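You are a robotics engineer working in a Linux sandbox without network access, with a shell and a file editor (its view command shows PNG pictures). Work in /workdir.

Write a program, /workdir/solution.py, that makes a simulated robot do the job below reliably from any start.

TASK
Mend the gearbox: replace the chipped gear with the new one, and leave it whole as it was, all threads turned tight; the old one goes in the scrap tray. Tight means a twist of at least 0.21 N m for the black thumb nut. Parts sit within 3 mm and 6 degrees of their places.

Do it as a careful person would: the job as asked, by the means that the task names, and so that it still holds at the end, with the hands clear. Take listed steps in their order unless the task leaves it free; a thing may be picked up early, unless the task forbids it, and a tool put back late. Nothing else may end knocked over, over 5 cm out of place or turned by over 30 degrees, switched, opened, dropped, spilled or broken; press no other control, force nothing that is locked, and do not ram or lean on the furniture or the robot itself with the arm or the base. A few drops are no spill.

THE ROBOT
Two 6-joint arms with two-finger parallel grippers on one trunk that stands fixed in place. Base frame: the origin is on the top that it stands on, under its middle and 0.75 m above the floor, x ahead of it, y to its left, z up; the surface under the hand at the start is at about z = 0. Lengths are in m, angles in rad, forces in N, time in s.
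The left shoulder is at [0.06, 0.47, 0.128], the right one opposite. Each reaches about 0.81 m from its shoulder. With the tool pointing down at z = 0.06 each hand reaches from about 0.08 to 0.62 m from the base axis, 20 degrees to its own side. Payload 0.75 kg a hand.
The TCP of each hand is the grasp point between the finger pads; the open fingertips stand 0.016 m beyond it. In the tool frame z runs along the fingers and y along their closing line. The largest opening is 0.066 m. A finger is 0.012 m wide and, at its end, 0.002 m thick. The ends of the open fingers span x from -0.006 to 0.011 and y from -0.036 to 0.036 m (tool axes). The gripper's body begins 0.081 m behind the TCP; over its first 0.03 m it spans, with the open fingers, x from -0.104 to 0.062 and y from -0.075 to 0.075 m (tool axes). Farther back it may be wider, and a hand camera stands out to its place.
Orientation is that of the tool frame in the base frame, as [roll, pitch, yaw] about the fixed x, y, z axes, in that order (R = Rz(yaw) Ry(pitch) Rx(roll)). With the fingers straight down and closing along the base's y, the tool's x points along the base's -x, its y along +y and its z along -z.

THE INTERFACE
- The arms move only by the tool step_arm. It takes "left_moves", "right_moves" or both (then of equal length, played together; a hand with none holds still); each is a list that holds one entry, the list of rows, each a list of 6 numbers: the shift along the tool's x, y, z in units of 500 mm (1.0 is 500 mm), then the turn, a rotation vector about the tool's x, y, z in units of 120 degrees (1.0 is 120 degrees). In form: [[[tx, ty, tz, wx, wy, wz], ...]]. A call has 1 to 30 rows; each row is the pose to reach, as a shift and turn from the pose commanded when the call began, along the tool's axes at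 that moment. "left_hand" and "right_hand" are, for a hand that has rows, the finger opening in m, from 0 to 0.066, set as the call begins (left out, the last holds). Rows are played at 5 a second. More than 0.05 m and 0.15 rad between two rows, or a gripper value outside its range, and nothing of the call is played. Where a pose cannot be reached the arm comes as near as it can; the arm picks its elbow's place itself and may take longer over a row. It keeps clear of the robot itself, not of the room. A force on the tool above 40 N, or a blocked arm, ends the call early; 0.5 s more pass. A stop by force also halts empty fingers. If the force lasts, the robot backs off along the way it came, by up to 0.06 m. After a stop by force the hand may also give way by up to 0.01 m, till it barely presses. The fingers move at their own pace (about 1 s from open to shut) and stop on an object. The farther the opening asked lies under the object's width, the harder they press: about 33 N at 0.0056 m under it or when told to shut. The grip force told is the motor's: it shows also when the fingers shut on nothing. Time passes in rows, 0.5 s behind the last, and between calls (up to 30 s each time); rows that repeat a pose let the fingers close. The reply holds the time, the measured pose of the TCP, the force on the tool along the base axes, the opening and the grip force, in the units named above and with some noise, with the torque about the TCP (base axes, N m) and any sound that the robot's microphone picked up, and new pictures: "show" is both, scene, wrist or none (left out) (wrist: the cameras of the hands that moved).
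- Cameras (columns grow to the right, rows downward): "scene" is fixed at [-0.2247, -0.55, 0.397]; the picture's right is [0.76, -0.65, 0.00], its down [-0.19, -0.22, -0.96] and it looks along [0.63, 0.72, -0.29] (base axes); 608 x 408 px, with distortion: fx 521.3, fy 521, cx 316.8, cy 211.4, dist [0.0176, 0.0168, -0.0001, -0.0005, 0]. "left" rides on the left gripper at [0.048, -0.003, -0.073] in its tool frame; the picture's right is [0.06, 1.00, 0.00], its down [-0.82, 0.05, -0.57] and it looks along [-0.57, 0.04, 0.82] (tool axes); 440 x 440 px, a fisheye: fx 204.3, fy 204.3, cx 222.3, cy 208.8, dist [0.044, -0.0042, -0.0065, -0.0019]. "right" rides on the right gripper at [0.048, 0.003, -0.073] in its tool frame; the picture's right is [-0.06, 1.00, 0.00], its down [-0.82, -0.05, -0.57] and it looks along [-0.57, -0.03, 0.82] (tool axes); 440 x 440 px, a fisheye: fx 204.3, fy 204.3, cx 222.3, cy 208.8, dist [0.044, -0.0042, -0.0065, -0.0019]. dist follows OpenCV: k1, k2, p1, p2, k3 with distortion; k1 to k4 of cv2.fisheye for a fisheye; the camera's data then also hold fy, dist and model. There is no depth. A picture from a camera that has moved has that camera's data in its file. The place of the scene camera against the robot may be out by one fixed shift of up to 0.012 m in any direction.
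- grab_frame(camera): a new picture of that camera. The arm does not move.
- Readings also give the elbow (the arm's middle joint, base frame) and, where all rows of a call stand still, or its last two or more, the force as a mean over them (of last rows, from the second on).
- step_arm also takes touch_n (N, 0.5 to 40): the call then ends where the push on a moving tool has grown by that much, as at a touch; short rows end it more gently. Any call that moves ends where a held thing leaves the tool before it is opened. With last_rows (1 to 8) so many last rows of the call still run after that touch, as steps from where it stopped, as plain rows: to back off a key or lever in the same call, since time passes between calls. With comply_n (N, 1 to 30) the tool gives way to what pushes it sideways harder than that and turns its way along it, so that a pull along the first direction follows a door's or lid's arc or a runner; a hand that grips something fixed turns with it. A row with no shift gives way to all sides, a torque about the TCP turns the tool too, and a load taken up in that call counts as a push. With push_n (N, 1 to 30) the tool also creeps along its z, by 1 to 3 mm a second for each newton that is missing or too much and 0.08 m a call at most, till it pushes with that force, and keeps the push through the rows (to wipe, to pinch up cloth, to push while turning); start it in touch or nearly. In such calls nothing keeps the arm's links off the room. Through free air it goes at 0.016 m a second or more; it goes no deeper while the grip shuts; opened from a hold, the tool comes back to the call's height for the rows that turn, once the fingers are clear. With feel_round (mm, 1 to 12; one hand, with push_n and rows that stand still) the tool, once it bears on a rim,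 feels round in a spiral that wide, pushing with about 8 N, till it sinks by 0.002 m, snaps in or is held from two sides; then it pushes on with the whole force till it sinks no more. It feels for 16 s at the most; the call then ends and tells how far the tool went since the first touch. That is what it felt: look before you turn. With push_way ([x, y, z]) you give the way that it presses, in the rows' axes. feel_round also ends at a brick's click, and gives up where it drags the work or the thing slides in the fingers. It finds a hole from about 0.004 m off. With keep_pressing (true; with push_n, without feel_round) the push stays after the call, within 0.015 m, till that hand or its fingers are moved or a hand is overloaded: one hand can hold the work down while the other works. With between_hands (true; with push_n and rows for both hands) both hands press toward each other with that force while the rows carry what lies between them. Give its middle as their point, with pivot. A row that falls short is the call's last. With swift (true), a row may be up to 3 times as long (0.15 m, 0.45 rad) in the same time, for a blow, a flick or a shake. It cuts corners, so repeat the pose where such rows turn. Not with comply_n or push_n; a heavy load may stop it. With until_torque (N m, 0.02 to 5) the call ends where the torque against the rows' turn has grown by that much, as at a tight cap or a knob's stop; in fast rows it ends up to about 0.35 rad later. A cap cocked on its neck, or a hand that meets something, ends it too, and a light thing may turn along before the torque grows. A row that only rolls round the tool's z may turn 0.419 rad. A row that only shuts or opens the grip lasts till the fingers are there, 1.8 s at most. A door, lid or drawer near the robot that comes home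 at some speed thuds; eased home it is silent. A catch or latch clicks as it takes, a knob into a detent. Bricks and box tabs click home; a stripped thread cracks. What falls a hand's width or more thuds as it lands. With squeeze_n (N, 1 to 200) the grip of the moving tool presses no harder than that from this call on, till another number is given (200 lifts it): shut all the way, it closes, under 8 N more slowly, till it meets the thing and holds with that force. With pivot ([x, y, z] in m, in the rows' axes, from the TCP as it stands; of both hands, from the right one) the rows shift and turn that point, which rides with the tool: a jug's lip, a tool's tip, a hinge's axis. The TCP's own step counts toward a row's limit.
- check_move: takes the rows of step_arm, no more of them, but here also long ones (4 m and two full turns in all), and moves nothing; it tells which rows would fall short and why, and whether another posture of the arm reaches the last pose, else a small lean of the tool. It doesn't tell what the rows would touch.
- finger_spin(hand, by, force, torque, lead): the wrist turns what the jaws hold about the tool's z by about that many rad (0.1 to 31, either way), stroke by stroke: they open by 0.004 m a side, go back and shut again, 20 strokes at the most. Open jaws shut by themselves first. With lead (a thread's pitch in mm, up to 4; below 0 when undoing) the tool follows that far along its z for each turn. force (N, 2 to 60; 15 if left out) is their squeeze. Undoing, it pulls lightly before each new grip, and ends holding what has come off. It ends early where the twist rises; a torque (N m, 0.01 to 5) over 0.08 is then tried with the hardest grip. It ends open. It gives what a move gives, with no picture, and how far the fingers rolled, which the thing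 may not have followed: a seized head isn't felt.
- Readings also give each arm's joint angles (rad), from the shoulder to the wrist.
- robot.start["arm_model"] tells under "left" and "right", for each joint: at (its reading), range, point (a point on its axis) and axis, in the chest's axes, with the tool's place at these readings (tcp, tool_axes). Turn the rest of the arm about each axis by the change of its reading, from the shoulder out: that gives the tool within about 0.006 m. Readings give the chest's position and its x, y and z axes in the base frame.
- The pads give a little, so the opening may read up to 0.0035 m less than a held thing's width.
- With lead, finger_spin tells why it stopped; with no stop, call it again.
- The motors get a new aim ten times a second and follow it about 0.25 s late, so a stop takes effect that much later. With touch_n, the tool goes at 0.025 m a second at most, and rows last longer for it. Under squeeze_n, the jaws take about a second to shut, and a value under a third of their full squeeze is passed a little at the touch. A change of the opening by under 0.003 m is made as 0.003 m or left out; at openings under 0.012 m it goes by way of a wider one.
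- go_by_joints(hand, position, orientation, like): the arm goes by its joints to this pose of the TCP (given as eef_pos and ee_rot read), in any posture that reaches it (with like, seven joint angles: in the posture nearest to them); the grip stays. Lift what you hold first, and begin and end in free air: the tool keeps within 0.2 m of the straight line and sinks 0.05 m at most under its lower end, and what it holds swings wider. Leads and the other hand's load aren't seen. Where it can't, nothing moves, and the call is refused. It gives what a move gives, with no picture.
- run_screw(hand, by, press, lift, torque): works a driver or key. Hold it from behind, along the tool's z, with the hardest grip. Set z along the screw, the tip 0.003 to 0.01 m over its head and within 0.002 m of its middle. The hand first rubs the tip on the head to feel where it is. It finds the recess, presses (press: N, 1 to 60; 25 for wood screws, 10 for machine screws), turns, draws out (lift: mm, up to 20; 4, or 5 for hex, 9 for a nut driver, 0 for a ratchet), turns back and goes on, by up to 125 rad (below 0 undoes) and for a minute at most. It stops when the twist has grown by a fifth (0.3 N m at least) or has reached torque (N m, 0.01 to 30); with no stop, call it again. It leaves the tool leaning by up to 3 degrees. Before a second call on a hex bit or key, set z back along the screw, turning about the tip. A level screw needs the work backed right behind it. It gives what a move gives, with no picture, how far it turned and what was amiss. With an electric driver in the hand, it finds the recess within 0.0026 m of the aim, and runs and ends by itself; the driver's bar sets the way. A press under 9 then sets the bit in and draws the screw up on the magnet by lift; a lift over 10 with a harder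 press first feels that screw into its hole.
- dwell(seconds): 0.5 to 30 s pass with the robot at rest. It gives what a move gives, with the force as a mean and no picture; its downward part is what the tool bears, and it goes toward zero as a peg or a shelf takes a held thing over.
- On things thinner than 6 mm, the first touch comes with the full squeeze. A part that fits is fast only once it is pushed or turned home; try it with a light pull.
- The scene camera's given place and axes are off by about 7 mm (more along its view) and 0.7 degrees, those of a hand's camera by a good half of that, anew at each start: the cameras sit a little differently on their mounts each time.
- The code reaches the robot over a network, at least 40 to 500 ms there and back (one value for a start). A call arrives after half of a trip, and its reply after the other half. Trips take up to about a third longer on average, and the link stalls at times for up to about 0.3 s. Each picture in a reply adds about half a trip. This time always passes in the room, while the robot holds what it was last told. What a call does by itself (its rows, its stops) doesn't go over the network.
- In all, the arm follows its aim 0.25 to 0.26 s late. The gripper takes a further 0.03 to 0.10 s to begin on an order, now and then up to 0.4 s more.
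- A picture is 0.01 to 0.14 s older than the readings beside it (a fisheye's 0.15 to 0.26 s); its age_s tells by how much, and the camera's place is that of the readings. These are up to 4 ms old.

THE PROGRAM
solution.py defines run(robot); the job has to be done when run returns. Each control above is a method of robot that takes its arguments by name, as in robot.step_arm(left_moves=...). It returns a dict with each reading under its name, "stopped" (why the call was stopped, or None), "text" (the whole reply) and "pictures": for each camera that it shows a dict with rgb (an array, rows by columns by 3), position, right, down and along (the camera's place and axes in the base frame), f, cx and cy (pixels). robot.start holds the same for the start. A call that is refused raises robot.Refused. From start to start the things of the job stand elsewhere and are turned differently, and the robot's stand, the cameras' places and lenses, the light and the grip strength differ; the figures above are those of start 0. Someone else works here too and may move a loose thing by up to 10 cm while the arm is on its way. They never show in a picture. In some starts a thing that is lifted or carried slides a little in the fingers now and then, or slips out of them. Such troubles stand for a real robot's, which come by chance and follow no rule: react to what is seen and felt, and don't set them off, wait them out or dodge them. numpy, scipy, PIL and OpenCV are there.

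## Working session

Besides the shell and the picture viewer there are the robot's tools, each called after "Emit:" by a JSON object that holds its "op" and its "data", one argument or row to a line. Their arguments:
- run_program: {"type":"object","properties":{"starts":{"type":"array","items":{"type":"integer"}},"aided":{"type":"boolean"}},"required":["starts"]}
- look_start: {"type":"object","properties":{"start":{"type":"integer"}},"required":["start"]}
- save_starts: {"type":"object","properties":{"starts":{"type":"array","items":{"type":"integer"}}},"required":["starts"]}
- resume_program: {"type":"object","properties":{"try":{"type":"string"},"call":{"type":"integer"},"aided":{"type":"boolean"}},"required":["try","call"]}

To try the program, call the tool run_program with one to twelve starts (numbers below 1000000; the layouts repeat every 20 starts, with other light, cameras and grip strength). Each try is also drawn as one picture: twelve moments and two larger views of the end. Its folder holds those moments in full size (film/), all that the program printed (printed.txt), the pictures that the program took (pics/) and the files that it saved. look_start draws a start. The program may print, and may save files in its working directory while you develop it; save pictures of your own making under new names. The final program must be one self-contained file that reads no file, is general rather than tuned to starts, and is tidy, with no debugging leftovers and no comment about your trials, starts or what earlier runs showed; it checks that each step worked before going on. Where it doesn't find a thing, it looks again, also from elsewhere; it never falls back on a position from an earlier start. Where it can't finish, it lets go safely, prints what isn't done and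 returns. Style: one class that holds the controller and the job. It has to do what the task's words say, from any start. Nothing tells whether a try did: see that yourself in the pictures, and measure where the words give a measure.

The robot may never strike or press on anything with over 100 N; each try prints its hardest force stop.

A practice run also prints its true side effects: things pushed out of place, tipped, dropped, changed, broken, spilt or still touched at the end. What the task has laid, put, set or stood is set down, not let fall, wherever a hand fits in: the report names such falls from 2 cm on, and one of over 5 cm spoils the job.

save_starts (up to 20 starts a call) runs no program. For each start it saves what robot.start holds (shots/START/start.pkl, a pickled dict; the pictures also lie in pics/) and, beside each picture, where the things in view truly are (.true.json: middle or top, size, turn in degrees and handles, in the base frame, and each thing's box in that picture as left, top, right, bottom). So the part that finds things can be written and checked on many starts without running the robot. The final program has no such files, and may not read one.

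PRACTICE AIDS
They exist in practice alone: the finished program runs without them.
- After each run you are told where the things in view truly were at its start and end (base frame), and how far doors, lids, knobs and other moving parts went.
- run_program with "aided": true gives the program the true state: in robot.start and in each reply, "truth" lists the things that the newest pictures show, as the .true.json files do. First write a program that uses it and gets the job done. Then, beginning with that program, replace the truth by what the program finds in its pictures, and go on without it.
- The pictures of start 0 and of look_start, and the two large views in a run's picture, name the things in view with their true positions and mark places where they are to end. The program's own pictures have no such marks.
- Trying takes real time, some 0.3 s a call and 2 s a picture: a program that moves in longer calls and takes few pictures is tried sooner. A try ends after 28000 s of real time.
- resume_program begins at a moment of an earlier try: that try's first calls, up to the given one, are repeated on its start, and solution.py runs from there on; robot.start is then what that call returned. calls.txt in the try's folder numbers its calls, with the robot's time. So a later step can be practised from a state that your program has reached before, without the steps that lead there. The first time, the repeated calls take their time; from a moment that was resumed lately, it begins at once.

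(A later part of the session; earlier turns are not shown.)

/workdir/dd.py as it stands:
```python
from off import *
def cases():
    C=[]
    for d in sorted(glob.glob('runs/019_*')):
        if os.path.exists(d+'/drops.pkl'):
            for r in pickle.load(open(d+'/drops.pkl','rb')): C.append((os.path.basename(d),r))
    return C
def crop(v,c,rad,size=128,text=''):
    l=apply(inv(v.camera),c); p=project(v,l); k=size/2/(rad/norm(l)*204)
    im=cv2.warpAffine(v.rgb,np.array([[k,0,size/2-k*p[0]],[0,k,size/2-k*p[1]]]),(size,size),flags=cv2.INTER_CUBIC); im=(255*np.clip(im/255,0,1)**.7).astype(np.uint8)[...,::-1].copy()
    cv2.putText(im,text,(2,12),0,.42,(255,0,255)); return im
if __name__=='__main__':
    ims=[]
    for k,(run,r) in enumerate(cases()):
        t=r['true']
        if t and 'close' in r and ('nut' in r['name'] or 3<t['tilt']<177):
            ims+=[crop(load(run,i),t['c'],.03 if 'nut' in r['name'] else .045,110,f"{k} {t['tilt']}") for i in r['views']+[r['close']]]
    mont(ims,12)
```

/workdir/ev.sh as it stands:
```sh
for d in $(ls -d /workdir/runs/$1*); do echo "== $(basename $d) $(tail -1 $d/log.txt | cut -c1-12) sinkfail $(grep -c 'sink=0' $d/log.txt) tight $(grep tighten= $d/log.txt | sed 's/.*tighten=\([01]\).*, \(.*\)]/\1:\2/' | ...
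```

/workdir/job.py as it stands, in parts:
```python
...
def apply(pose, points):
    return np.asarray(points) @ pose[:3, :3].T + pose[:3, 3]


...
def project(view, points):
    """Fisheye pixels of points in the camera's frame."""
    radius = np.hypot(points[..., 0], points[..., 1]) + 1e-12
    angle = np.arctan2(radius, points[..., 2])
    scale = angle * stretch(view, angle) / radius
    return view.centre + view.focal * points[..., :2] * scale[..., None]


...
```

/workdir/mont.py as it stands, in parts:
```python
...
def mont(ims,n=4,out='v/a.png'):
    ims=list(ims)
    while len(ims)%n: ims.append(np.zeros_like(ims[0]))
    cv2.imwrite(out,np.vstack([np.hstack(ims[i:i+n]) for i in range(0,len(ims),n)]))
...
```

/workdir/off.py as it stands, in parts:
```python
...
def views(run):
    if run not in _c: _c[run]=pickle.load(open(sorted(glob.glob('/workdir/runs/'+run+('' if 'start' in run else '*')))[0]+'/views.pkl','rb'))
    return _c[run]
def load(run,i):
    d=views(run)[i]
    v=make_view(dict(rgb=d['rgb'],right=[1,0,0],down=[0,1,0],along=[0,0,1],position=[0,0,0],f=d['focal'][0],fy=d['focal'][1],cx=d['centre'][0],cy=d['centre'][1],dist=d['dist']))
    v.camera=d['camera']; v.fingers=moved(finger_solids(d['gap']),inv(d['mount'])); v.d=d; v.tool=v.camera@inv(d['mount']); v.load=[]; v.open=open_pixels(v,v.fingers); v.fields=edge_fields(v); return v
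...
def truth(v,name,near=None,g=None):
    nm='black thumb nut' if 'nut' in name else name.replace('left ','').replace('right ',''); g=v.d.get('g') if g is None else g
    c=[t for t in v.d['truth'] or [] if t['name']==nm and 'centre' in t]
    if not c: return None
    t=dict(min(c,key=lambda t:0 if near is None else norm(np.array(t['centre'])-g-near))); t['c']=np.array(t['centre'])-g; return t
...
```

```bash
cd /workdir; cp job.py job_v4.py; cp -r src src_v4; ./ev.sh 023 170
```

```text
== 023_start500 735 1392 === sinkfail 2 tight 1:0.42 1:0.42 1:0.36 1:0.42 
450 848 XXX lower_onto: the left twenty-two-tooth gear is not where it was tip [-261. 67. 43.2] lean [1.2 -0.4] yaw -82.3 gap 66.0 0.0 F [1.5, -1.4, 4.7] [0.23, 0.09, 0.0
== 023_start603 982 1938 === sinkfail 2 tight 
 !! 294 step_arm stopped in row 11 (left hand): the held thing left the tool
294 562 XXX take_off: the nineteen-tooth gear slipped out of the fingers tip [-0.5 -25.2 128. ] lean [0.4 0.1] yaw -94.9 gap 0.0 25.7 F [5.2, -6.9, 2.9] [0.25, 0.11, -0.0
 !! 336 step_arm stopped in row 6 (left hand): the held thing left the tool
336 639 XXX take_off: the left twenty-two-tooth gear slipped out of the fingers tip [-2.9 25.3 157.5] lean [0.1 -0.4] yaw -89.3 gap 0.0 23.3 F [-8.1, 9.2, -3.8] [-0.22, -
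 !! 596 step_arm stopped in row 7 (left hand): the held thing left the tool
596 1130 XXX put_on: the bronze collar slipped out of the fingers tip [-162.4 -38.6 145.9] lean [0.4 -0.4] yaw -130.0 gap 0.0 17.4 F [-1.4, 0.9, -1.0] [0.04, 0.04, -0.02]
726 1402 XXX recover: the bronze collar is nowhere to be seen tip [-113. 69.2 61.3] lean [-1.5 -11.6] yaw -35.5 gap 66.0 0.1 F [1.0, 0.3, 4.3] [0.24, 0.16, -0.06]
861 1688 XXX recover: the bronze collar is nowhere to be seen tip [-125.8 74. 61.2] lean [-1.5 -16.3] yaw -94.8 gap 66.0 0.1 F [4.4, -7.6, -0.6] [0.21, 0.2, -0.09]
980 1930 XXX recover: the bronze collar is nowhere to be seen tip [24.6 300.9 159.9] lean [-0.9 -0.2] yaw -18.0 gap 66.0 0.0 F [-7.7, 0.2, -4.0] [-0.03, -0.1, 0.07]
== 023_start606 763 1530 === sinkfail 2 tight 1:0.41 1:0.44 1:0.4 1:0.49 
 !! 326 step_arm stopped in row 9 (left hand): the held thing left the tool
326 642 XXX take_off: the right twenty-two-tooth gear slipped out of the fingers tip [0.2 -24.2 102. ] lean [0.1 -0.2] yaw -82.1 gap 14.5 33.2 F [-5.8, 6.1, -1.5] [-0.41,
526 1035 XXX put_on: the hub gear has slid in the fingers tip [0.6 20. 131.9] lean [-0.6 0.1] yaw -93.7 gap 52.9 32.5 F [0.7, -2.1, 2.9] [0.16, 0.22, 0.04]
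 !! 580 step_arm stopped in row 8 (left hand): the held thing left the tool
580 1142 XXX put_on: the bronze collar slipped out of the fingers tip [-172.9 -0.5 38. ] lean [-0.2 -0.1] yaw -15.1 gap 0.0 23.0 F [-0.9, -0.1, 0.5] [-0.05, -0.06, 0.01]
== 023_start609 700 1367 === sinkfail 1 tight 1:0.45 1:0.45 1:0.43 1:0.46 
438 834 XXX put_on: the left twenty-two-tooth gear has slid in the fingers tip [1.6 19.3 127.3] lean [-0.5 1.3] yaw -89.8 gap 46.2 32.1 F [0.0, -0.4, 2.5] [0.26, 0.04, -0
== 023_start611 765 1633 === sinkfail 3 tight 1:0.5 1:0.41 1:0.44 1:0.33 
 !! 583 step_arm stopped in row 8 (left hand): the held thing left the tool
583 1226 XXX put_on: the end plate slipped out of the fingers tip [-198.7 75.2 152.1] lean [0.1 -0.3] yaw -90.0 gap 0.0 26.0 F [0.0, 2.0, 0.0] [-0.04, 0.03, -0.01]
 !! 687 step_arm stopped in row 6 (left hand): the held thing left the tool
687 1448 XXX put_on: the left thumb nut slipped out of the fingers tip [-120.8 45.5 26.4] lean [-0.3 0.2] yaw -163.4 gap 0.0 17.2 F [-1.0, 0.5, -0.3] [-0.06, -0.07, -0.04
== 023_start614 733 1529 === sinkfail 1 tight 1:0.4 1:0.4 1:0.44 1:0.47 
== 023_start616 773 1519 === sinkfail 5 tight 1:0.43 1:0.5 1:0.4 1:0.53 
511 1000 XXX lower_onto: the hub gear is not where it was tip [-85.1 208.8 42.6] lean [-0.1 0.1] yaw 15.1 gap 66.0 0.2 F [0.1, -0.9, 4.4] [0.13, 0.21, 0.07]
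 !! 717 step_arm stopped in row 5 (left hand): it sank and bears again, or is held from two sides
== 023_start618 761 1787 === sinkfail 3 tight 1:0.47 1:0.5 1:0.37 1:0.47 
 !! 237 step_arm stopped in row 11 (left hand): the held thing left the tool
237 567 XXX take_off: the bronze collar slipped out of the fingers tip [0.6 -23.5 142.2] lean [-0. -0.] yaw -90.0 gap 0.0 22.7 F [2.8, -2.9, 2.4] [0.22, 0.13, 0.0]
 !! 449 step_arm stopped in row 18 (left hand): the held thing left the tool
449 1061 XXX put_on: the right twenty-two-tooth gear slipped out of the fingers tip [-126.3 17.3 149.7] lean [-0.7 -0.2] yaw -118.7 gap 0.0 22.5 F [0.5, -0.9, 1.9] [-0.01
 !! 574 step_arm stopped in row 5 (left hand): it sank and bears again, or is held from two sides
```

View /workdir/runs/023_start603/film.png

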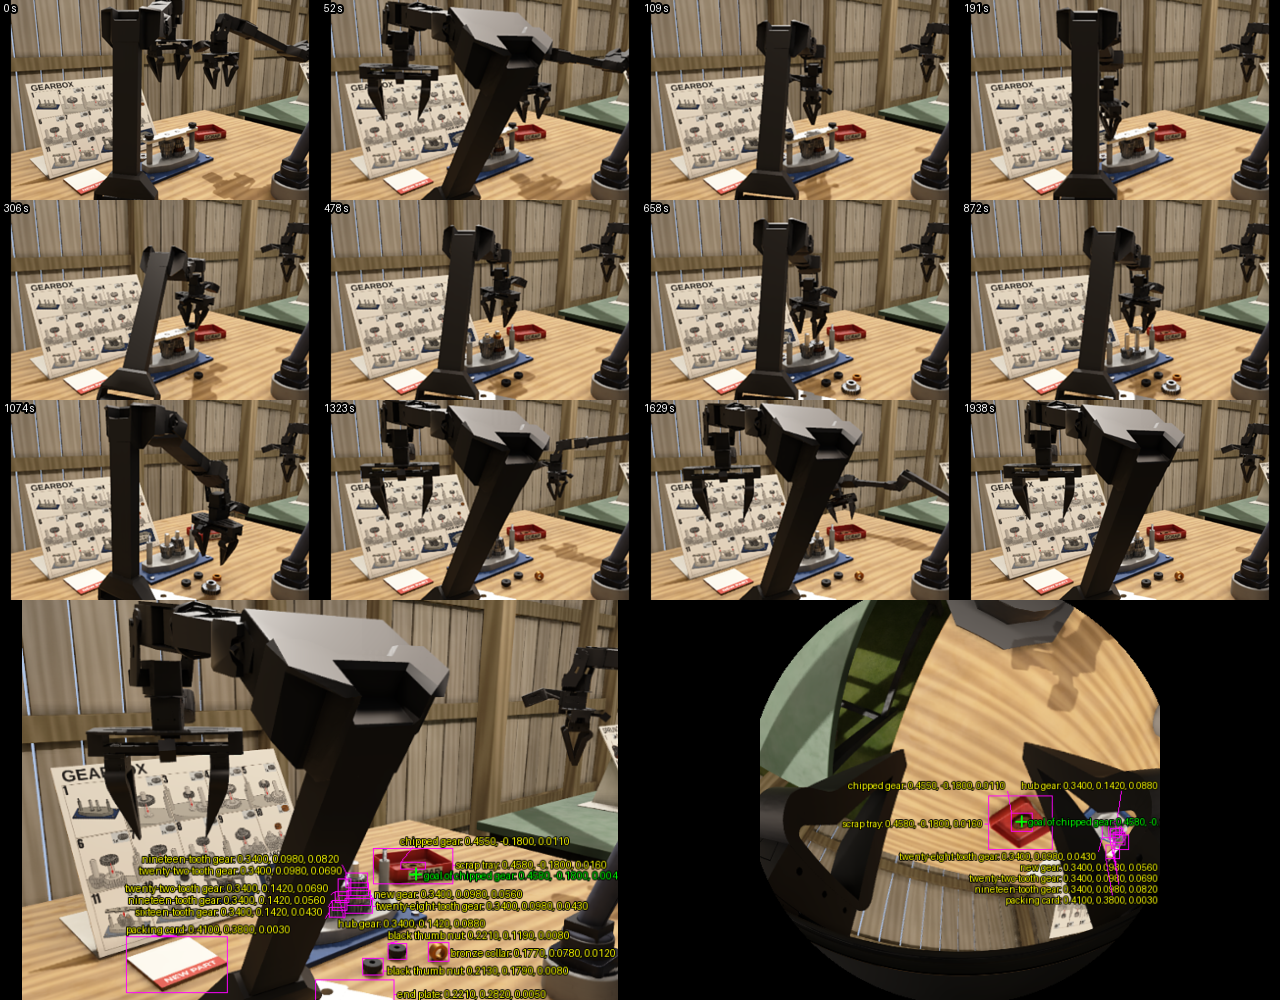

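```bash
cd /workdir && cat src/20*.py src/55*.py; cat off.py show.py mont.py drops.py
```

```text
# ---------------------------------------------------------------- pictures and solids

WOOD, BLUE, GREY, STEEL, BLACK, UNSEEN = range(6)
TINT = np.array([-0.7, 0.5, -0.15, -0.1, -0.1, 0.0])
LIGHTNESS = np.array([1.0, 0.6, 1.0, 1.0, -0.3, 0.0])
EDGE_INSET = np.array([0.0, 0.47, 0.4, 0.0, -0.06, 0.0])


def make_view(picture):
    """A picture with its lens, and as cues each pixel's blueness, lightness and greenness."""
    rgb = picture["rgb"].astype(np.float32)
    smooth = cv2.GaussianBlur(rgb, (0, 0), 0.7) + 12
    red, green, blue = cv2.split(np.log(smooth))
    axes = Rotation.from_matrix(np.c_[picture["right"], picture["down"], picture["along"]])
    return Record(rgb=rgb, read=frame(picture["position"], axes.as_matrix()),
                  cues=np.dstack([blue - red, np.log(smooth.mean(2)), green - (red + blue) / 2]),
                  focal=np.array([picture["f"], picture["fy"]]), dist=picture["dist"],
                  centre=np.array([picture["cx"], picture["cy"]]))


def stretch(view, angle):
    k, a = view.dist, np.minimum(angle * angle, 1.9)
    return 1 + a * (k[0] + a * (k[1] + a * (k[2] + a * k[3])))


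def project(view, points):
    """Fisheye pixels of points in the camera's frame."""
    radius = np.hypot(points[..., 0], points[..., 1]) + 1e-12
    angle = np.arctan2(radius, points[..., 2])
    scale = angle * stretch(view, angle) / radius
    return view.centre + view.focal * points[..., :2] * scale[..., None]


def in_picture(view, pixels):
    size = np.array(view.rgb.shape[1::-1])
    inside = ((pixels > 4) & (pixels < size - 5)).all(-1)
    return inside & (norm((pixels - view.centre) / view.focal, axis=-1) < 1.05)


def sample(image, pixels):
    return cv2.remap(image, pixels.astype(np.float32), None, cv2.INTER_LINEAR)


def ring(radius, count=32):
    angles = np.arange(count) * 2 * np.pi / count
    return radius * np.c_[np.cos(angles), np.sin(angles)]


def oblong(x, y):
    return np.array([[x, y], [-x, y], [-x, -y], [x, -y]])


def bevelled(corners, cut):
    before, after = (unit(np.roll(corners, s, 0) - corners) * cut for s in (1, -1))
    return np.stack([corners + before, corners + after], 1).reshape(-1, 2)


def prism(corners, bottom, top, kind):
    count = len(corners)
    return np.c_[corners, np.full(count, bottom)], np.c_[corners, np.full(count, top)], kind


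def moved(solids, pose):
    return [(apply(pose, low), apply(pose, high), kind) for low, high, kind in solids]


def faces(solid):
    """Outward normals and offsets of a convex prism's sides, bottom and top."""
    low, high, _ = solid
    k = len(low) // 3
    caps = [np.cross(rim[k] - rim[0], rim[2 * k] - rim[0]) for rim in (low, high)]
    normals = unit(np.vstack([np.cross(np.roll(low, -1, 0) - low, high - low)] + caps))
    anchors = np.vstack([low, low[0], high[0]])
    normals *= np.sign(((anchors - (low + high).mean(0) / 2) * normals).sum(1))[:, None]
    return normals, (normals * anchors).sum(1)


def first_hit(solids, eye, rays):
    """Index of the solid that each ray from the eye meets first, or -1."""
    depth, which = np.full(len(rays), np.inf), np.full(len(rays), -1)
    for index, solid in enumerate(solids):
        corners = np.vstack(solid[:2]) - eye
        middle = corners.mean(0)
        size = ((corners - middle) ** 2).sum(1).max()
        near = np.flatnonzero(middle @ middle - (rays @ middle) ** 2 < size)
        normals, offsets = faces(solid)
        slope = rays[near] @ normals.T
        reach = (offsets - normals @ eye) / np.where(slope == 0, 1e-12, slope)
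        enter = np.where(slope < 0, reach, 0).max(1)
        hit = (enter < np.where(slope >= 0, reach, np.inf).min(1)) & (enter < depth[near])
        depth[near[hit]], which[near[hit]] = enter[hit], index
    return which


def contour(solid, eye, spacing=0.012):
    """Points on a solid's outline (of steel: of its top), with tangents and outward ways."""
    low, high, kind = solid
    normals, offsets = faces(solid)
    facing = normals @ eye > offsets
    side = facing[:-2]
    top, bottom, upright = side != facing[-1], side != facing[-2], side != np.roll(side, 1)
    middle = (low + high).mean(0) / 2
    if kind == STEEL:
        top, bottom, upright, middle = side | True, side & False, side & False, high.mean(0)
    begins = np.vstack([high[top], low[bottom], low[upright]])
    ends = np.vstack([np.roll(high, -1, 0)[top], np.roll(low, -1, 0)[bottom], high[upright]])
    spans = norm(unit(begins - eye) - unit(ends - eye), axis=1) + 1e-9
    marks = np.arange(spacing / 2, spans.sum(), spacing)
    edge = np.searchsorted(np.cumsum(spans), marks)
    along = (ends - begins)[edge]
    points = ends[edge] - along * ((np.cumsum(spans)[edge] - marks) / spans[edge])[:, None]
    outward = unit(np.cross(along, points - eye))
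    return points, unit(along), outward * np.sign(((points - middle) * outward).sum(1))[:, None]


def pixel_normals(view, camera, points, tangents, outward):
    pixels, along, out = (project(view, apply(inv(camera), points + 1e-4 * way))
                          for way in (0, tangents, outward))
    normals = unit((along - pixels)[:, ::-1] * [1, -1])
    return pixels, normals * np.sign((normals * (out - pixels)).sum(1))[:, None]


def edge_sites(view, camera, solids, others=()):
    """Where the solids' outlines should show, and which change of tint or light marks them."""
    eye = camera[:3, 3]
    owners = [i for i, solid in enumerate(solids) if solid[2] != UNSEEN]
    outlines = [contour(solids[i], eye) for i in owners]
    points, tangents, outward = (np.vstack(column) for column in zip(*outlines))
    owner = np.repeat(owners, [len(outline[0]) for outline in outlines])
    scene = list(solids) + list(others) + moved(view.fingers, camera)
    rays = np.vstack([unit(points - eye) + outward * k for k in (-0.01, -0.001, 0.001, 0.01)])
    hits = first_hit(scene, eye, unit(rays)).reshape(4, -1)
    deep, inner, outer, far = np.array([solid[2] for solid in scene] + [WOOD])[hits]
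    pixels, normals = pixel_normals(view, camera, points, tangents, outward)
    dark = (inner == BLACK) | (outer == BLACK)
    change = np.c_[TINT[outer] - TINT[inner], dark * (LIGHTNESS[outer] - LIGHTNESS[inner])]
    good = ((hits[1] == owner) & (deep == inner) & (far == outer) & (outer != UNSEEN)
            & in_picture(view, pixels) & (norm(change, axis=1) > 0.3))
    return points[good], pixels[good], normals[good], unit(change[good]), EDGE_INSET[inner[good]]


def find_edges(view, pixels, normals, change, reach):
    """How far along each normal the expected change lies, and whether it is there at all."""
    steps = np.arange(-reach - 1.5, reach + 1.51, 0.5)
    cues = sample(view.cues, pixels[:, None] + normals[:, None] * steps[:, None])
    profile = (cues[..., :2] * change[:, None]).sum(2)
    rise, steps = profile[:, 6:] - profile[:, :-6], steps[3:-3]
    best = (np.minimum(rise, 0.5 + 0.1 * rise) * (1 - 0.4 * (steps / reach) ** 2)).argmax(1)
    shift, found = steps[best], rise[np.arange(len(best)), best] > 0.12
    if reach > 3:
        return shift, found
    steps = np.arange(-2.5, 2.51, 0.25)
    rgb = sample(view.rgb, pixels[:, None] + normals[:, None] * (shift[:, None] + steps)[..., None])
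    sign = np.sign(change)
    profile = np.where(sign[:, 1:] != 0, rgb.mean(2) * sign[:, 1:],
                       (rgb[..., 2] - rgb[..., 0]) * sign[:, :1])
    rise = np.diff(profile, axis=1)
    rise = np.maximum(rise - 0.3 * rise.max(1, keepdims=True), 0) + 1e-9
    return shift + rise @ (steps[1:] - 0.125) / rise.sum(1), found


def track(view, camera, sites, reaches, hold=None):
    """Fits the camera's pose in a thing's frame to the edges that sites(camera) expects.

    hold gives the standard deviations with which the thing keeps its first pose, in its own axes.
    """
    first = camera
    stiffness = np.diag(np.full(6, 1e-6) if hold is None else 0.5 / np.square(hold))
    damping = np.diag([1e5] * 3 + [10.0] * 3)
    for reach in reaches:
        points, pixels, normals, change, inset = sites(camera)
        count = len(points)
        if count < 20:
            return Record(camera=first, share=0.0, count=count)
        shift, found = find_edges(view, pixels, normals, change, reach)
        seen = (pixels + normals * (shift + inset)[:, None])[found]
        points, normals = points[found], normals[found]
        for round_ in range(8):
            local = apply(inv(camera), points)
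            pixels = project(view, local)
            miss = ((seen - pixels) * normals).sum(1)
            slopes = np.stack([((project(view, local + 1e-6 * way) - pixels) * normals).sum(1) * 1e6
                               for way in camera[:3, :3]], 1)
            slopes = np.c_[slopes, np.cross(points, slopes)]
            scale = max(0.5, 0.5 * reach * 0.75 ** round_)
            weights = (1 + (miss / scale) ** 2) ** (-1 if round_ < 4 or reach < 3 else -2)
            information = slopes.T @ (slopes * weights[:, None])
            strayed = difference(first @ inv(camera), np.eye(4))
            step = np.linalg.solve(information + stiffness + damping,
                                   slopes.T @ (weights * miss) - stiffness @ strayed)
            camera = inv(twist(step)) @ camera
    return Record(camera=camera, share=(np.abs(miss) < 1).sum() / count, count=count,
                  information=information, points=points, miss=miss)


# ---------------------------------------------------------------- the hand

TIP = 0.016
WRIST = [0, 0, -0.2]


def hand_discs(gap):
    """The undersides of fingertips, knuckles, rail, camera, motor and wrist: x, y, z and radius."""
    sides = np.array([[0.003, gap / 2 + 0.002, TIP, 0.008], [0, gap / 2 + 0.02, -0.02, 0.02],
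                      [0, 0.05, -0.07, 0.03]])
    return np.vstack([sides, sides * [1, -1, 1, 1], [0.045, 0, -0.07, 0.02],
                      [-0.05, 0, -0.085, 0.028], [-0.085, 0, -0.085, 0.028], [*WRIST, 0.055]])


def finger_solids(gap):
    """Hulls of the fingers in the tool's frame, a little oversize."""
    solids = []
    for side in (-1, 1):
        def section(x0, x1, inner, outer, z):
            y0, y1 = side * (gap / 2 + inner), side * (gap / 2 + outer)
            return np.array([[x0, y0, z], [x1, y0, z], [x1, y1, z], [x0, y1, z]])
        waist = section(-0.02, 0.0195, 0.003, 0.024, -0.03)
        solids += [(section(-0.002, 0.0095, -0.001, 0.003, TIP + 0.001), waist, UNSEEN),
                   (section(-0.02, 0.021, 0.003, 0.043, -0.028),
                    section(-0.03, 0.026, 0.005, 0.043, -0.07), UNSEEN)]
    return solids + [prism(oblong(0.07, 0.08) - [0.04, 0], -0.12, -0.062, UNSEEN)]


def finger_sites(view, mount, gap):
    """The back, end and inner edge of both fingers, dark against what lies behind."""
    edges = (([17.7, 22.0, -30], [8.52, 2.24, 15.97], [1, 1, 1], np.linspace(0.03, 0.9, 22)),
             ([8.52, 0.08, 15.97], [-1.03, -0.04, 15.75], [0, -1, 0], np.linspace(0.2, 0.85, 6)),
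             ([-1.03, -0.04, 15.75], [-25.3, 6.74, -50], [0, -1, 0], np.linspace(0.04, 1, 30)))
    rows = []
    for side in (np.array([1, -1, 1]), np.ones(3)):
        for begin, end, outward, shares in edges:
            begin, end = ((np.array(p) / 1000 + [0, gap / 2, 0]) * side for p in (begin, end))
            rows += [(begin + (end - begin) * s, unit(end - begin), outward * side) for s in shares]
    points, tangents, outward = (np.array(column) for column in zip(*rows))
    pixels, normals = pixel_normals(view, mount, points, tangents, outward)
    return points, pixels, normals, np.tile([0.0, 1.0], (len(rows), 1)), np.zeros(len(rows))


def open_pixels(view, solids):
    """Mask of the picture without what the solids, given in the camera's frame, cover."""
    grid = np.dstack(np.meshgrid(*map(np.arange, view.rgb.shape[1::-1])))
    mask = in_picture(view, grid).astype(np.uint8)
    for low, high, _ in solids:
        quads = np.stack([low, np.roll(low, 1, 0), np.roll(high, 1, 0), high], 1)
        for face in [low, high, *quads]:
            if face[:, 2].min() > 0:
                rim = np.linspace(face, np.roll(face, -1, 0), 8, axis=1).reshape(-1, 3)
                cv2.fillPoly(mask, [np.rint(project(view, rim)).astype(np.int32)], 0)
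    return mask


# ---------------------------------------------------------------- the table from above

CELL = 0.004
CELLS = np.dstack(np.meshgrid(np.arange(-0.48, 0.6, CELL), np.arange(-0.72, 0.72, CELL)))


def from_above(view, height, hidden_by=()):
    """Per cell: blueness and greenness against the wood, and how steeply it is seen, if at all."""
    points = np.dstack([CELLS, np.full(CELLS.shape[:2], height)])
    pixels = project(view, apply(inv(view.camera), points))
    mask = open_pixels(view, view.fingers + view.load + moved(hidden_by, inv(view.camera)))
    steepness = unit(view.camera[:3, 3] - points)[..., 2]
    steepness *= (sample(mask, pixels) > 0) & (steepness > 0.5)
    cues = sample(view.cues, pixels)[..., ::2]
    shown = cues[steepness > 0]
    cues -= np.median(shown[shown[:, 0] <= np.percentile(shown[:, 0], 70)], axis=0)
    return cues[..., 0], cues[..., 1], steepness


def looks_wooden(blueness, greenness):
    return (blueness > -0.45) & (blueness < 0.3) & (np.abs(greenness) < 0.11)


def at_cells(chart, points, *layers):
    column, row = np.moveaxis(np.rint((points - CELLS[0, 0]) / CELL).astype(int), -1, 0)
    return chart[(*layers, row.clip(0, CELLS.shape[0] - 1), column.clip(0, CELLS.shape[1] - 1))]


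def disc(centre, radius):
    return norm(CELLS - centre[:2], axis=2) < radius


def relief(solids):
    """Chart of the solids' heights, each painted over those before it."""
    heights = np.zeros(CELLS.shape[:2])
    for _, high, _ in solids:
        corners = np.rint((high[:, :2] - CELLS[0, 0]) / CELL * 16).astype(np.int32)
        cv2.fillConvexPoly(heights, corners, high[:, 2].mean(), shift=4)
    return heights


def distances(blocked):
    return CELL * cv2.distanceTransform((~blocked).astype(np.uint8), cv2.DIST_L2, 5)


def clearances(heights, poses, discs):
    """For each pose and each level disc that rides on it, the room to whatever stands higher."""
    points = discs[:, :3] @ poses[:, :3, :3].transpose(0, 2, 1) + poses[:, None, :3, 3]
    levels, layers = np.unique(np.rint(points[..., 2].clip(0, 0.16) / CELL), return_inverse=True)
    charts = [distances(heights > k * CELL) - distances(heights <= k * CELL) for k in levels]
    return at_cells(np.array(charts), points[..., :2], layers.reshape(len(poses), -1)) - discs[:, 3]


def opened(mask, size):
    kernel = np.ones((2 * int(size / CELL / 2) + 1,) * 2)
    return cv2.morphologyEx(mask.astype(np.uint8), cv2.MORPH_OPEN, kernel) > 0


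def red_patches(view):
    """Red patches as poses with the long side along y, and by how much they miss the tray's size."""
    blueness, greenness, steepness = from_above(view, 0.026)
    red = opened((greenness < -0.2) & (blueness < 0.35) & (steepness > 0), 0.012)
    for outline in cv2.findContours(red.astype(np.uint8), cv2.RETR_EXTERNAL, cv2.CHAIN_APPROX_NONE)[0]:
        centre, sides, angle = cv2.minAreaRect(outline)
        yaw = np.radians(angle + 90 * (sides[0] > sides[1]))
        yield Record(pose=level([*(CELLS[0, 0] + np.array(centre) * CELL), 0.004], yaw),
                     miss=np.abs(np.sort(sides) * CELL - [0.112, 0.142]).max())


def find_base(view):
    """Rough pose of the gearbox from its blue base."""
    blueness, _, steepness = from_above(view, 0.012)
    blueness = np.where(steepness > 0, np.clip(blueness, 0, 1.2), 0.4).astype(np.float32)
    grid = np.dstack(np.meshgrid(*[np.arange(-45, 46) * CELL] * 2))
    options = []
    for yaw in np.radians(np.arange(-88, 89, 4)):
        outside = (np.abs(grid @ rot([0, 0, yaw])[:2, :2]) - [0.065, 0.135]).max(2)
        zones = [(outside > low) & (outside <= high) for low, high in ((-1, 0), (-0.02, 0), (0, 0.025))]
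        kernel = sum(weight * zone / zone.sum() for weight, zone in zip((0.5, 1, -1.3), zones))
        _, score, _, (column, row) = cv2.minMaxLoc(cv2.filter2D(blueness, -1, kernel))
        options.append((score, level([*CELLS[row, column], 0], yaw)))
    return max(options, key=lambda option: option[0])[1]


    # ------------------------------------------------------------ looking and calibration

    def snap(self, arm):
        """A picture from the hand at rest."""
        self.call("dwell", seconds=0.5)
        view = make_view(self.robot.grab_frame(camera=arm.name)["pictures"][arm.name])
        view.fingers = moved(finger_solids(self.gap(arm)), inv(arm.mount))
        load = moved(arm.held.solids, inv(arm.mount) @ arm.grip) if arm.held else []
        view.load = [(low, high, UNSEEN) for low, high, _ in load]
        view.open = open_pixels(view, view.fingers)
        view.fields = edge_fields(view)
        view.camera = self.tool(arm) @ arm.mount
        return view

    def gearbox(self):
        return sum((moved(part.solids, part.seat) for part in self.parts if part.fitted), fixed_solids())

    def track_gearbox(self, view, camera, reaches):
        solids = self.gearbox()
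        return track(view, camera, lambda c: edge_sites(view, c, solids, moved(view.load, c)), reaches)

    def look(self, arm, reaches=(5, 3, 2.5)):
        """A picture, which also updates the arm's calibration and the chart of the table."""
        view = self.snap(arm)
        fit = self.track_gearbox(view, view.camera, reaches)
        if fit.share > 0.75 and fit.count > 150:
            self.add_sighting(arm, fit)
            view.camera = self.tool(arm) @ arm.mount
        blueness, greenness, steepness = from_above(view, 0.004, self.gearbox())
        weight = steepness ** 4
        self.bare += (looks_wooden(blueness, greenness) - self.bare) * weight / (self.seen + weight + 1e-9)
        self.seen = np.minimum(self.seen + weight, 0.8)
        return view

    def look_from(self, arm, goal, *reaches):
        self.travel(arm, goal, 0.015, opening=None if arm.held else OPEN)
        return self.look(arm, *reaches)

    @staticmethod
    def add_sighting(arm, fit):
        lever = np.eye(6)
        lever[:3, 3:] = np.cross(np.eye(3), fit.camera[:3, 3]).T
        spread = 0.5 * lever @ inv(fit.information) @ lever.T
        spread += np.diag(np.square([0.0002] * 3 + [0.0008] * 3))
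        arm.sightings.append((arm.q, fit.camera, inv(spread)))
        del arm.sightings[12:-30]
        arm.errors = fit_errors(arm)

    def find_mount(self, arm):
        """Finds where the camera sits on the hand from the fingers against the table."""
        fits = []
        for x, y in ((0.28, 0.35), (0.2, 0.45), (0.24, 0.25), (0.32, 0.45)):
            self.travel(arm, downward([x, arm.side * y, 0.2], -arm.side * 1.2), opening=OPEN)
            view, gap = self.snap(arm), self.gap(arm)
            fits += [track(view, frame(shift) @ arm.mount, lambda mount: finger_sites(view, mount, gap),
                           (20, 10, 5, 2.5, 2.5), hold=[0.02] * 3 + [0.008] * 3)
                     for shift in product((-0.007, 0, 0.007), repeat=3)]
            best = max(fits, key=lambda fit: fit.share)
            if best.share > 0.95:
                break
        if best.share < 0.8:
            raise RuntimeError(f"the {arm.name} camera does not show its fingers")
        arm.mount = best.camera

    def find_gearbox(self, arm):
        for x, y, yaw in ((0.28, 0.12, -1.57), (0.27, 0.02, -1), (0.3, 0.3, 0), (0.2, 0, -1.57)):
            self.travel(arm, downward([x, arm.side * y, 0.22], arm.side * yaw), 0.015)
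            view = self.snap(arm)
            base = find_base(view)
            fit = max((self.track_gearbox(view, inv(base @ level([0, 0, 0], flip)) @ view.camera,
                                          (14, 10, 8, 5, 3, 2.5)) for flip in (0, np.pi)),
                      key=lambda option: option.share)
            if fit.share > 0.8 and fit.count > 200:
                seen = fit.camera @ inv(view.camera)
                stand = level([0, 0, 0], yaw_of(seen))
                arm.stand = frame((fit.camera - stand @ view.camera)[:3, 3] * [1, 1, 0]) @ stand
                self.add_sighting(arm, fit)
                return
        raise RuntimeError("the gearbox is not to be seen")

    def calibrate(self, arm):
        """Learns the arm's errors by viewing the gearbox from many sides."""
        self.find_mount(arm)
        self.find_gearbox(arm)
        for x, y, yaw in ((0, 0.1, -2.3), (-0.05, 0.03, -1.3), (0.01, 0, -1.57), (-0.02, 0, -0.6),
                          (0, 0.1, 0), (0, 0, 0.8), (0, 0, 1.5), (-0.02, -0.05, 0)):
            reaches = (20, 14) * (len(arm.sightings) < 3) + (8, 5, 3, 2.5)
            self.look_from(arm, downward([x, y * arm.side, 0.165], yaw * arm.side), reaches)
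        if len(arm.sightings) < 5:
            raise RuntimeError(f"the {arm.name} arm could not be calibrated")

    def survey(self, arm, yaw=np.pi / 2):
        """Pictures of the arm's side of the table."""
        views = []
        for x, y in ((0.17, 0.12), (0.36, 0.12), (0.37, 0.27), (0.22, 0.27), (0.37, 0.43)):
            goal = arm.stand @ downward([x, arm.side * y, 0.18], -arm.side * yaw)
            goal[0, 3] = min(goal[0, 3], 0.07)
            views.append(self.look_from(arm, goal))
        return views

"""offline helpers"""
from dev import *
from mont import mont
_c={}
def views(run):
    if run not in _c: _c[run]=pickle.load(open(sorted(glob.glob('/workdir/runs/'+run+('' if 'start' in run else '*')))[0]+'/views.pkl','rb'))
    return _c[run]
def load(run,i):
    d=views(run)[i]
    v=make_view(dict(rgb=d['rgb'],right=[1,0,0],down=[0,1,0],along=[0,0,1],position=[0,0,0],f=d['focal'][0],fy=d['focal'][1],cx=d['centre'][0],cy=d['centre'][1],dist=d['dist']))
    v.camera=d['camera']; v.fingers=moved(finger_solids(d['gap']),inv(d['mount'])); v.d=d; v.tool=v.camera@inv(d['mount']); v.load=[]; v.open=open_pixels(v,v.fingers); v.fields=edge_fields(v); return v
def rect(v,pose,half=.032,n=384):
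    g=(np.arange(n)-(n-1)/2)*2*half/n; P=np.dstack([*np.meshgrid(g,-g),np.zeros((n,n))])
    im=cv2.remap(v.rgb,project(v,apply(inv(v.camera)@pose,P)).astype(np.float32),None,cv2.INTER_CUBIC)
    return (255*np.clip(im/255,0,1)**.6).astype(np.uint8)[...,::-1].copy()
def truth(v,name,near=None,g=None):
    nm='black thumb nut' if 'nut' in name else name.replace('left ','').replace('right ',''); g=v.d.get('g') if g is None else g
    c=[t for t in v.d['truth'] or [] if t['name']==nm and 'centre' in t]
    if not c: return None
    t=dict(min(c,key=lambda t:0 if near is None else norm(np.array(t['centre'])-g-near))); t['c']=np.array(t['centre'])-g; return t
def over(v,part,pose,size=256,half=None,text=''):
    px=mark_pixels(v,part.marks,pose[None])[0][0]; c=(px.max(0)+px.min(0))/2; half=half or max(np.ptp(px,axis=0))*.7; k=size/2/half
    im=cv2.warpAffine(v.rgb,np.array([[k,0,size/2-k*c[0]],[0,k,size/2-k*c[1]]]),(size,size),flags=cv2.INTER_CUBIC); im=(255*np.clip(im/255,0,1)**.7).astype(np.uint8)[...,::-1].copy()
    for p in (px-c)*k+size/2: cv2.circle(im,tuple(int(x) for x in p*8),7,(0,255,0),-1,cv2.LINE_AA,3)
    cv2.putText(im,text,(2,12),0,.42,(255,0,255)); return im
"""show.py run idx... [crop=x,y,w,h] [z=2] [n=4]"""
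import sys,glob,pickle,cv2,numpy as np
from mont import mont
o=dict(a.split('=') for a in sys.argv[2:] if '=' in a); ix=[int(a) for a in sys.argv[2:] if '=' not in a]
d=sorted(glob.glob('runs/'+sys.argv[1]+'*'))[0]; V=pickle.load(open(d+'/views.pkl','rb')); x,y,w,h=map(int,o.get('crop','110,60,220,180').split(',')); z=float(o.get('z',2))
def f(i):
    im=cv2.resize(V[i]['rgb'][y:y+h,x:x+w,::-1],None,fx=z,fy=z,interpolation=cv2.INTER_CUBIC); cv2.putText(im,f"{i%len(V)}/{V[i]['n']}",(3,14),0,.5,(0,255,0)); return im
mont([f(i) for i in ix],int(o.get('n',4)))
import cv2,numpy as np,sys,glob
def mont(ims,n=4,out='v/a.png'):
    ims=list(ims)
    while len(ims)%n: ims.append(np.zeros_like(ims[0]))
    cv2.imwrite(out,np.vstack([np.hstack(ims[i:i+n]) for i in range(0,len(ims),n)]))
if __name__=='__main__': mont([cv2.imread(f) for f in sys.argv[1:]])
from dev import *
def tname(p): return 'black thumb nut' if 'nut' in p.name else p.name.replace('left ','').replace('right ','')
def true_of(s,p):
    T=[t for t in s.robot.truth if t['name']==tname(p) and 'centre' in t]
    twin=[o for o in s.parts if o is not p and (tname(o)==tname(p) or (o is s.fixed_gear and p.teeth==19))]
    T=[t for t in T if all(norm(np.array(t['centre'])-s.g-apply(o.pose,[0,0,o.height/2]))>.009 for o in twin)]
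    return dict(T[0],c=np.array(T[0]['centre'])-s.g) if T else None
def drop(s,arm,goal,rng,pitch):
    s.rise(arm,.16); p=arm.held; t=s.tool(arm); k=rng.uniform(0,1)**1.3
    a=t.copy(); a[:2,3]+=(goal[:2]-t[:2,3])*k; a[2,3]=.17; a=a@twist([0,0,0,0,pitch,0])
    s.travel(arm,a); way=unit(goal[:2]-t[:2,3])
    p.pose=s.tool(arm)@arm.grip; arm.held=None
    s.play(arm,s.line(arm,frame([*(way*.05),0])@a,.02),opening=s.gap(arm)+.006)
def collect(s):
    rng=np.random.default_rng(s.start_no); s.get_ready(); R=[]; good=set(p.name for p in s.parts)
    st=s.stack
    for p in st+[st[4],st[0],st[1],st[3],s.new_gear]:
        if p.name not in good: continue
        try:
            arm=s.arm_for(p.pose); was=p.fitted; s.pick(arm,p); pitch=rng.uniform(-.5,.5)*(rng.random()<.5)
            drop(s,arm,s.free_spot(p,arm)[0] if was else p.seat[:3,3],rng,pitch)
        except RuntimeError as e:
            s.say('skip',e); s.active.held=None; s.set_fingers(s.active,OPEN); s.rise(s.active,.16); continue
        r=dict(name=p.name,last=p.pose.copy(),pitch=pitch,views=[],true=None,parts=[(o.name,o.pose,o.fitted) for o in s.parts])
        for k,vs in enumerate(s.views_around(p.pose[:3,3])):
            r['views']+=[v.id for v in vs]; r['true']=true_of(s,p) or r['true']
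            if k==2: break
        good.discard(p.name); t=r['true']
        if t:
            c=t['c']; p.pose=frame(c-[0,0,.0125 if 'hub' in p.name else p.height/2])
            if p.sort=='plate': p.pose=level(p.pose[:3,3],np.radians(t['yaw']+90))
            arm=s.arm_for(p.pose); y,room=s.best_headings(arm,p,c[None,:2],np.arange(-12,12)*np.pi/12)
            if c[2]>-.01 and s.reach(arm,p.pose)<0:
                r['close']=s.look_from(arm,downward([*c[:2],min(.17,c[2]+.06+.06*(room[0]<-.002 and norm(c[:2])<.16))],y[0])).id
            if t['tilt']<3 and c[2]<.015 and room[0]>.002: good.add(p.name)
        s.say('DROP',p.name,r['last'][:3,3]*1e3,round(pitch,2),t and (t['c']*1e3,t['tilt'])); R.append(r); pickle.dump(R,open('drops.pkl','wb'))
```

```bash
cd /workdir && cat a22.py; cat > a27.py <<'EOF'
from off import *
ims=[]
V=views('023_start603')
ids=[i for i,d in enumerate(V) if 596<d['n']<730]
print(ids)
def crop(v,c,text,size=160,half=None):
    px=project(v,apply(inv(v.camera),c)); d=norm(v.camera[:3,3]-c); half=half or 204*.028/d; k=size/2/half
    im=cv2.warpAffine(v.rgb,np.array([[k,0,size/2-k*px[0]],[0,k,size/2-k*px[1]]]),(size,size),flags=cv2.INTER_CUBIC); im=(255*np.clip(im/255,0,1)**.7).astype(np.uint8)[...,::-1].copy()
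    cv2.putText(im,text+' %d'%(d*1e3),(2,12),0,.4,(255,0,255)); return im
for i in ids:
    v=load('023_start603',i); t=truth(v,'bronze collar')
    if t and len(ims)<16: ims.append(crop(v,t['c'],str(i))); last=t
print(last)
for d in sorted(glob.glob('runs/019*')):
    run=d[5:]
    for r in pickle.load(open(d+'/drops.pkl','rb')):
        t=r['true']
        if t and t['tilt']>30:
            print(run,r['name'],t['c']*1e3,t['tilt'],t['yaw'],r['views'],r.get('close'))
            if 'nut' in r['name'] or t['tilt']<150:
              for i in r['views'][:1]+[r.get('close',r['views'][1])]:
                ims.append(crop(load(run,i),t['c'],f"{run[-3:]} {i} t{t['tilt']:.0f}"))
mont(ims,8)
EOF
python3 a27.py
```

```text
"""offline: far search on deliberate drops"""
from dd import *
import sys
def state(run,r):
    s=Dev.__new__(Dev); s.__dict__.update(pickle.load(open(sorted(glob.glob(f'runs/{run}/state_*'))[-1],'rb')))
    F=make_parts()+[make_gear('new gear',25,-1,1),make_gear('fixed gear',19,1,1)]
    for p,f,(n,pose,fit) in zip(s.parts,F,r['parts']): vars(p).update(vars(f)); p.pose,p.fitted=pose,fit
    return s,[p for p in s.parts if p.name==r['name']][0]
if __name__=='__main__':
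  ims=[]
  for k,(run,r) in enumerate(cases()):
    if sys.argv[1:] and str(k) not in sys.argv[1:]: continue
    t=r['true']
    if t and t['c'][2]<0: continue
    s,p=state(run,r); out=[]; t0=time.time()
    for i in r['views']:
        v=load(run,i); got=[]
        s.home_in=lambda arm,part:got.append(part.pose.copy())
        sc=job.scan; O=[]
        job.scan=lambda *a:(O.extend(sc(*a)),O)[1]
        GearboxRepair.spot(s,p,[v]); job.scan=sc
        O=sorted([o for o in O if all(q is p or q.sort=="plate" or norm((q.pose-o.pose)[:2,3])>.012 for q in s.parts)],key=lambda o:-o.score)
        out.append(' '.join('%.2f'%o.score+('*' if t and norm(o.pose[:2,3]-t['c'][:2])<.01 else '') for o in O))
        if O: ims.append(over(v,p,O[0].pose,100,text=f'{k} {O[0].score:.2f}'))
    print(k,p.name[-12:],t and (int(t['c'][2]*1e3),int(t['tilt'])),' | '.join(out),'%.0fs'%(time.time()-t0))
  mont(ims,15)
[105, 106, 107, 108, 109, 110, 111, 112, 113, 114, 115, 116, 117, 118, 119, 120, 121, 122, 123, 124, 125, 126, 127, 128, 129, 130, 131, 132, 133, 134, 135, 136, 137, 138, 139, 140, 141, 142, 143, 144]
{'name': 'bronze collar', 'centre': [0.177, 0.078, 0.012], 'size': [0.026, 0.026, 0.012], 'yaw': -111.0, 'tilt': 90, 'foot_top_z': [-0.005, 0.029], 'c': array([-0.2, -0. ,  0. ])}Traceback (most recent call last):
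  File "/workdir/a27.py", line 16, in <module>
    for r in pickle.load(open(d+'/drops.pkl','rb')):
                         ~~~~^^^^^^^^^^^^^^^^^^^^^
FileNotFoundError: [Errno 2] No such file or directory: 'runs/019_start401/drops.pkl'
```

View /workdir/v/a.png

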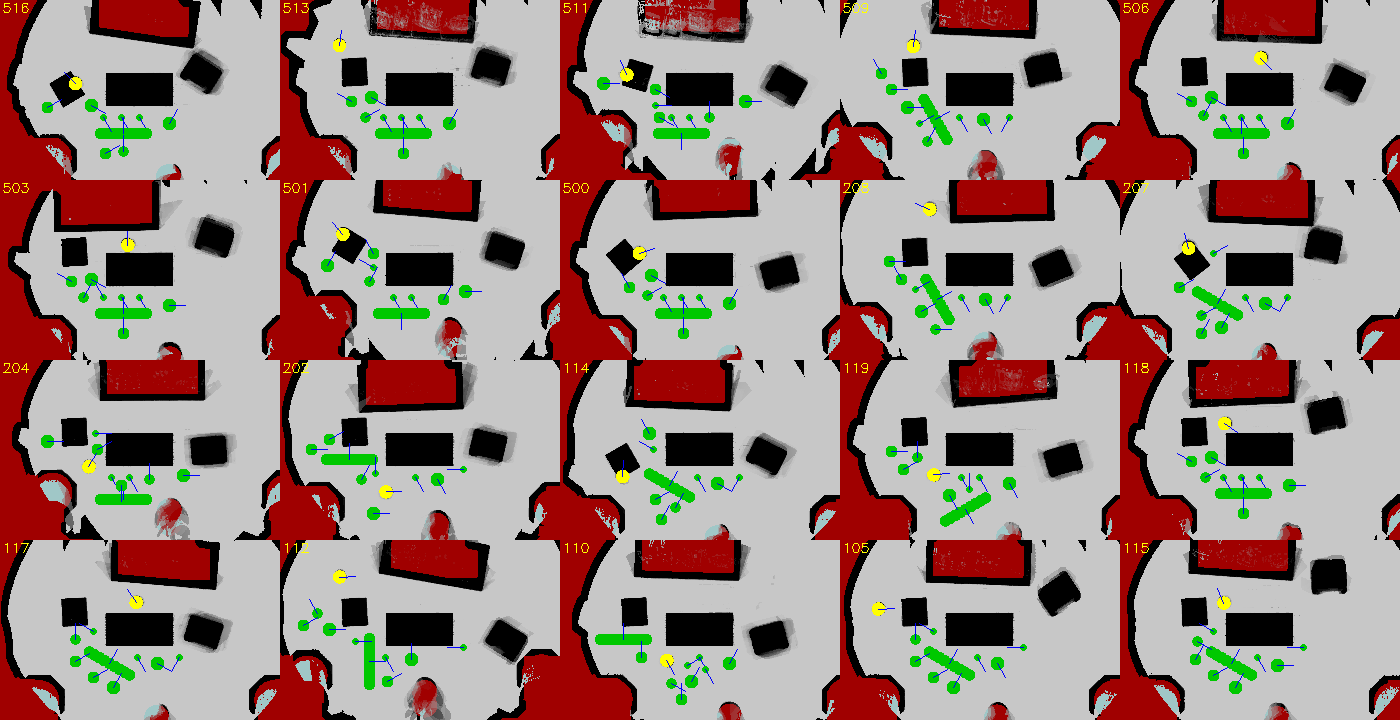

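```bash
cd /workdir && cat dd.py; sed -i "s#for d in sorted(glob.glob('runs/019\*')):#for d in sorted(x[:-10] for x in glob.glob('runs/019*/drops.pkl')):#" a27.py && python3 a27.py | tail -n +3
```

```text
from off import *
def cases():
    C=[]
    for d in sorted(glob.glob('runs/019_*')):
        if os.path.exists(d+'/drops.pkl'):
            for r in pickle.load(open(d+'/drops.pkl','rb')): C.append((os.path.basename(d),r))
    return C
def crop(v,c,rad,size=128,text=''):
    l=apply(inv(v.camera),c); p=project(v,l); k=size/2/(rad/norm(l)*204)
    im=cv2.warpAffine(v.rgb,np.array([[k,0,size/2-k*p[0]],[0,k,size/2-k*p[1]]]),(size,size),flags=cv2.INTER_CUBIC); im=(255*np.clip(im/255,0,1)**.7).astype(np.uint8)[...,::-1].copy()
    cv2.putText(im,text,(2,12),0,.42,(255,0,255)); return im
if __name__=='__main__':
    ims=[]
    for k,(run,r) in enumerate(cases()):
        t=r['true']
        if t and 'close' in r and ('nut' in r['name'] or 3<t['tilt']<177):
            ims+=[crop(load(run,i),t['c'],.03 if 'nut' in r['name'] else .045,110,f"{k} {t['tilt']}") for i in r['views']+[r['close']]]
    mont(ims,12)
019_start402 left thumb nut [-120.  148.    8.] 180 71.0 [33, 34, 35] 36
019_start403 left thumb nut [-56.  74.  18.] 180 142.0 [33, 34, 35] 36
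019_start403 right thumb nut [-102. -102.    8.] 180 -165.0 [39, 40, 41] 42
019_start404 end plate [-107.  -18.   11.] 174 -118.0 [45, 46, 47] 48
019_start404 nineteen-tooth gear [-3985. -2717.  -729.] 90 -140.0 [63, 64, 65] None
019_start404 chipped gear [-146.  124.    7.] 180 -10.0 [80, 81, 82] 83
019_start404 right thumb nut [-80. -38.   8.] 180 -169.0 [92, 93, 94] 95
019_start405 left thumb nut [-2833.   626.  -735.] 90 107.0 [33, 34, 35] None
019_start405 right thumb nut [-150.   -2.    8.] 180 -53.0 [38, 39, 40] 41
019_start407 left thumb nut [-112.   97.    8.] 180 40.0 [33, 34, 35] 36
019_start407 right thumb nut [-278.  -15.   14.] 90 91.0 [39, 40, 41] 42
019_start409 left thumb nut [ 18. 149.  12.] 158 -115.0 [33, 34, 35] 36
019_start409 right thumb nut [-223.  -63.   14.] 90 -27.0 [39, 40, 41] 42
019_start409 end plate [-51. 116.  21.] 180 -125.0 [45, 46, 47] 48
019_start409 nineteen-tooth gear [-223.  -50.    7.] 180 -175.0 [63, 64, 65] 66
019_start409 right twenty-two-tooth gear [-140.  125.    7.] 180 36.0 [75, 76, 77] 78
019_start409 new gear [189.  64.   7.] 180 -61.0 [93, 94, 95] 96
019_start412 right thumb nut [ -75. -103.   14.] 90 126.0 [39, 40, 41] 42
019_start412 bronze collar [-162.    3.    6.] 180 85.0 [50, 51, 52] 53
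019_start412 left twenty-two-tooth gear [-130.   64.   12.] 165 -145.0 [68, 69, 70] 71
```

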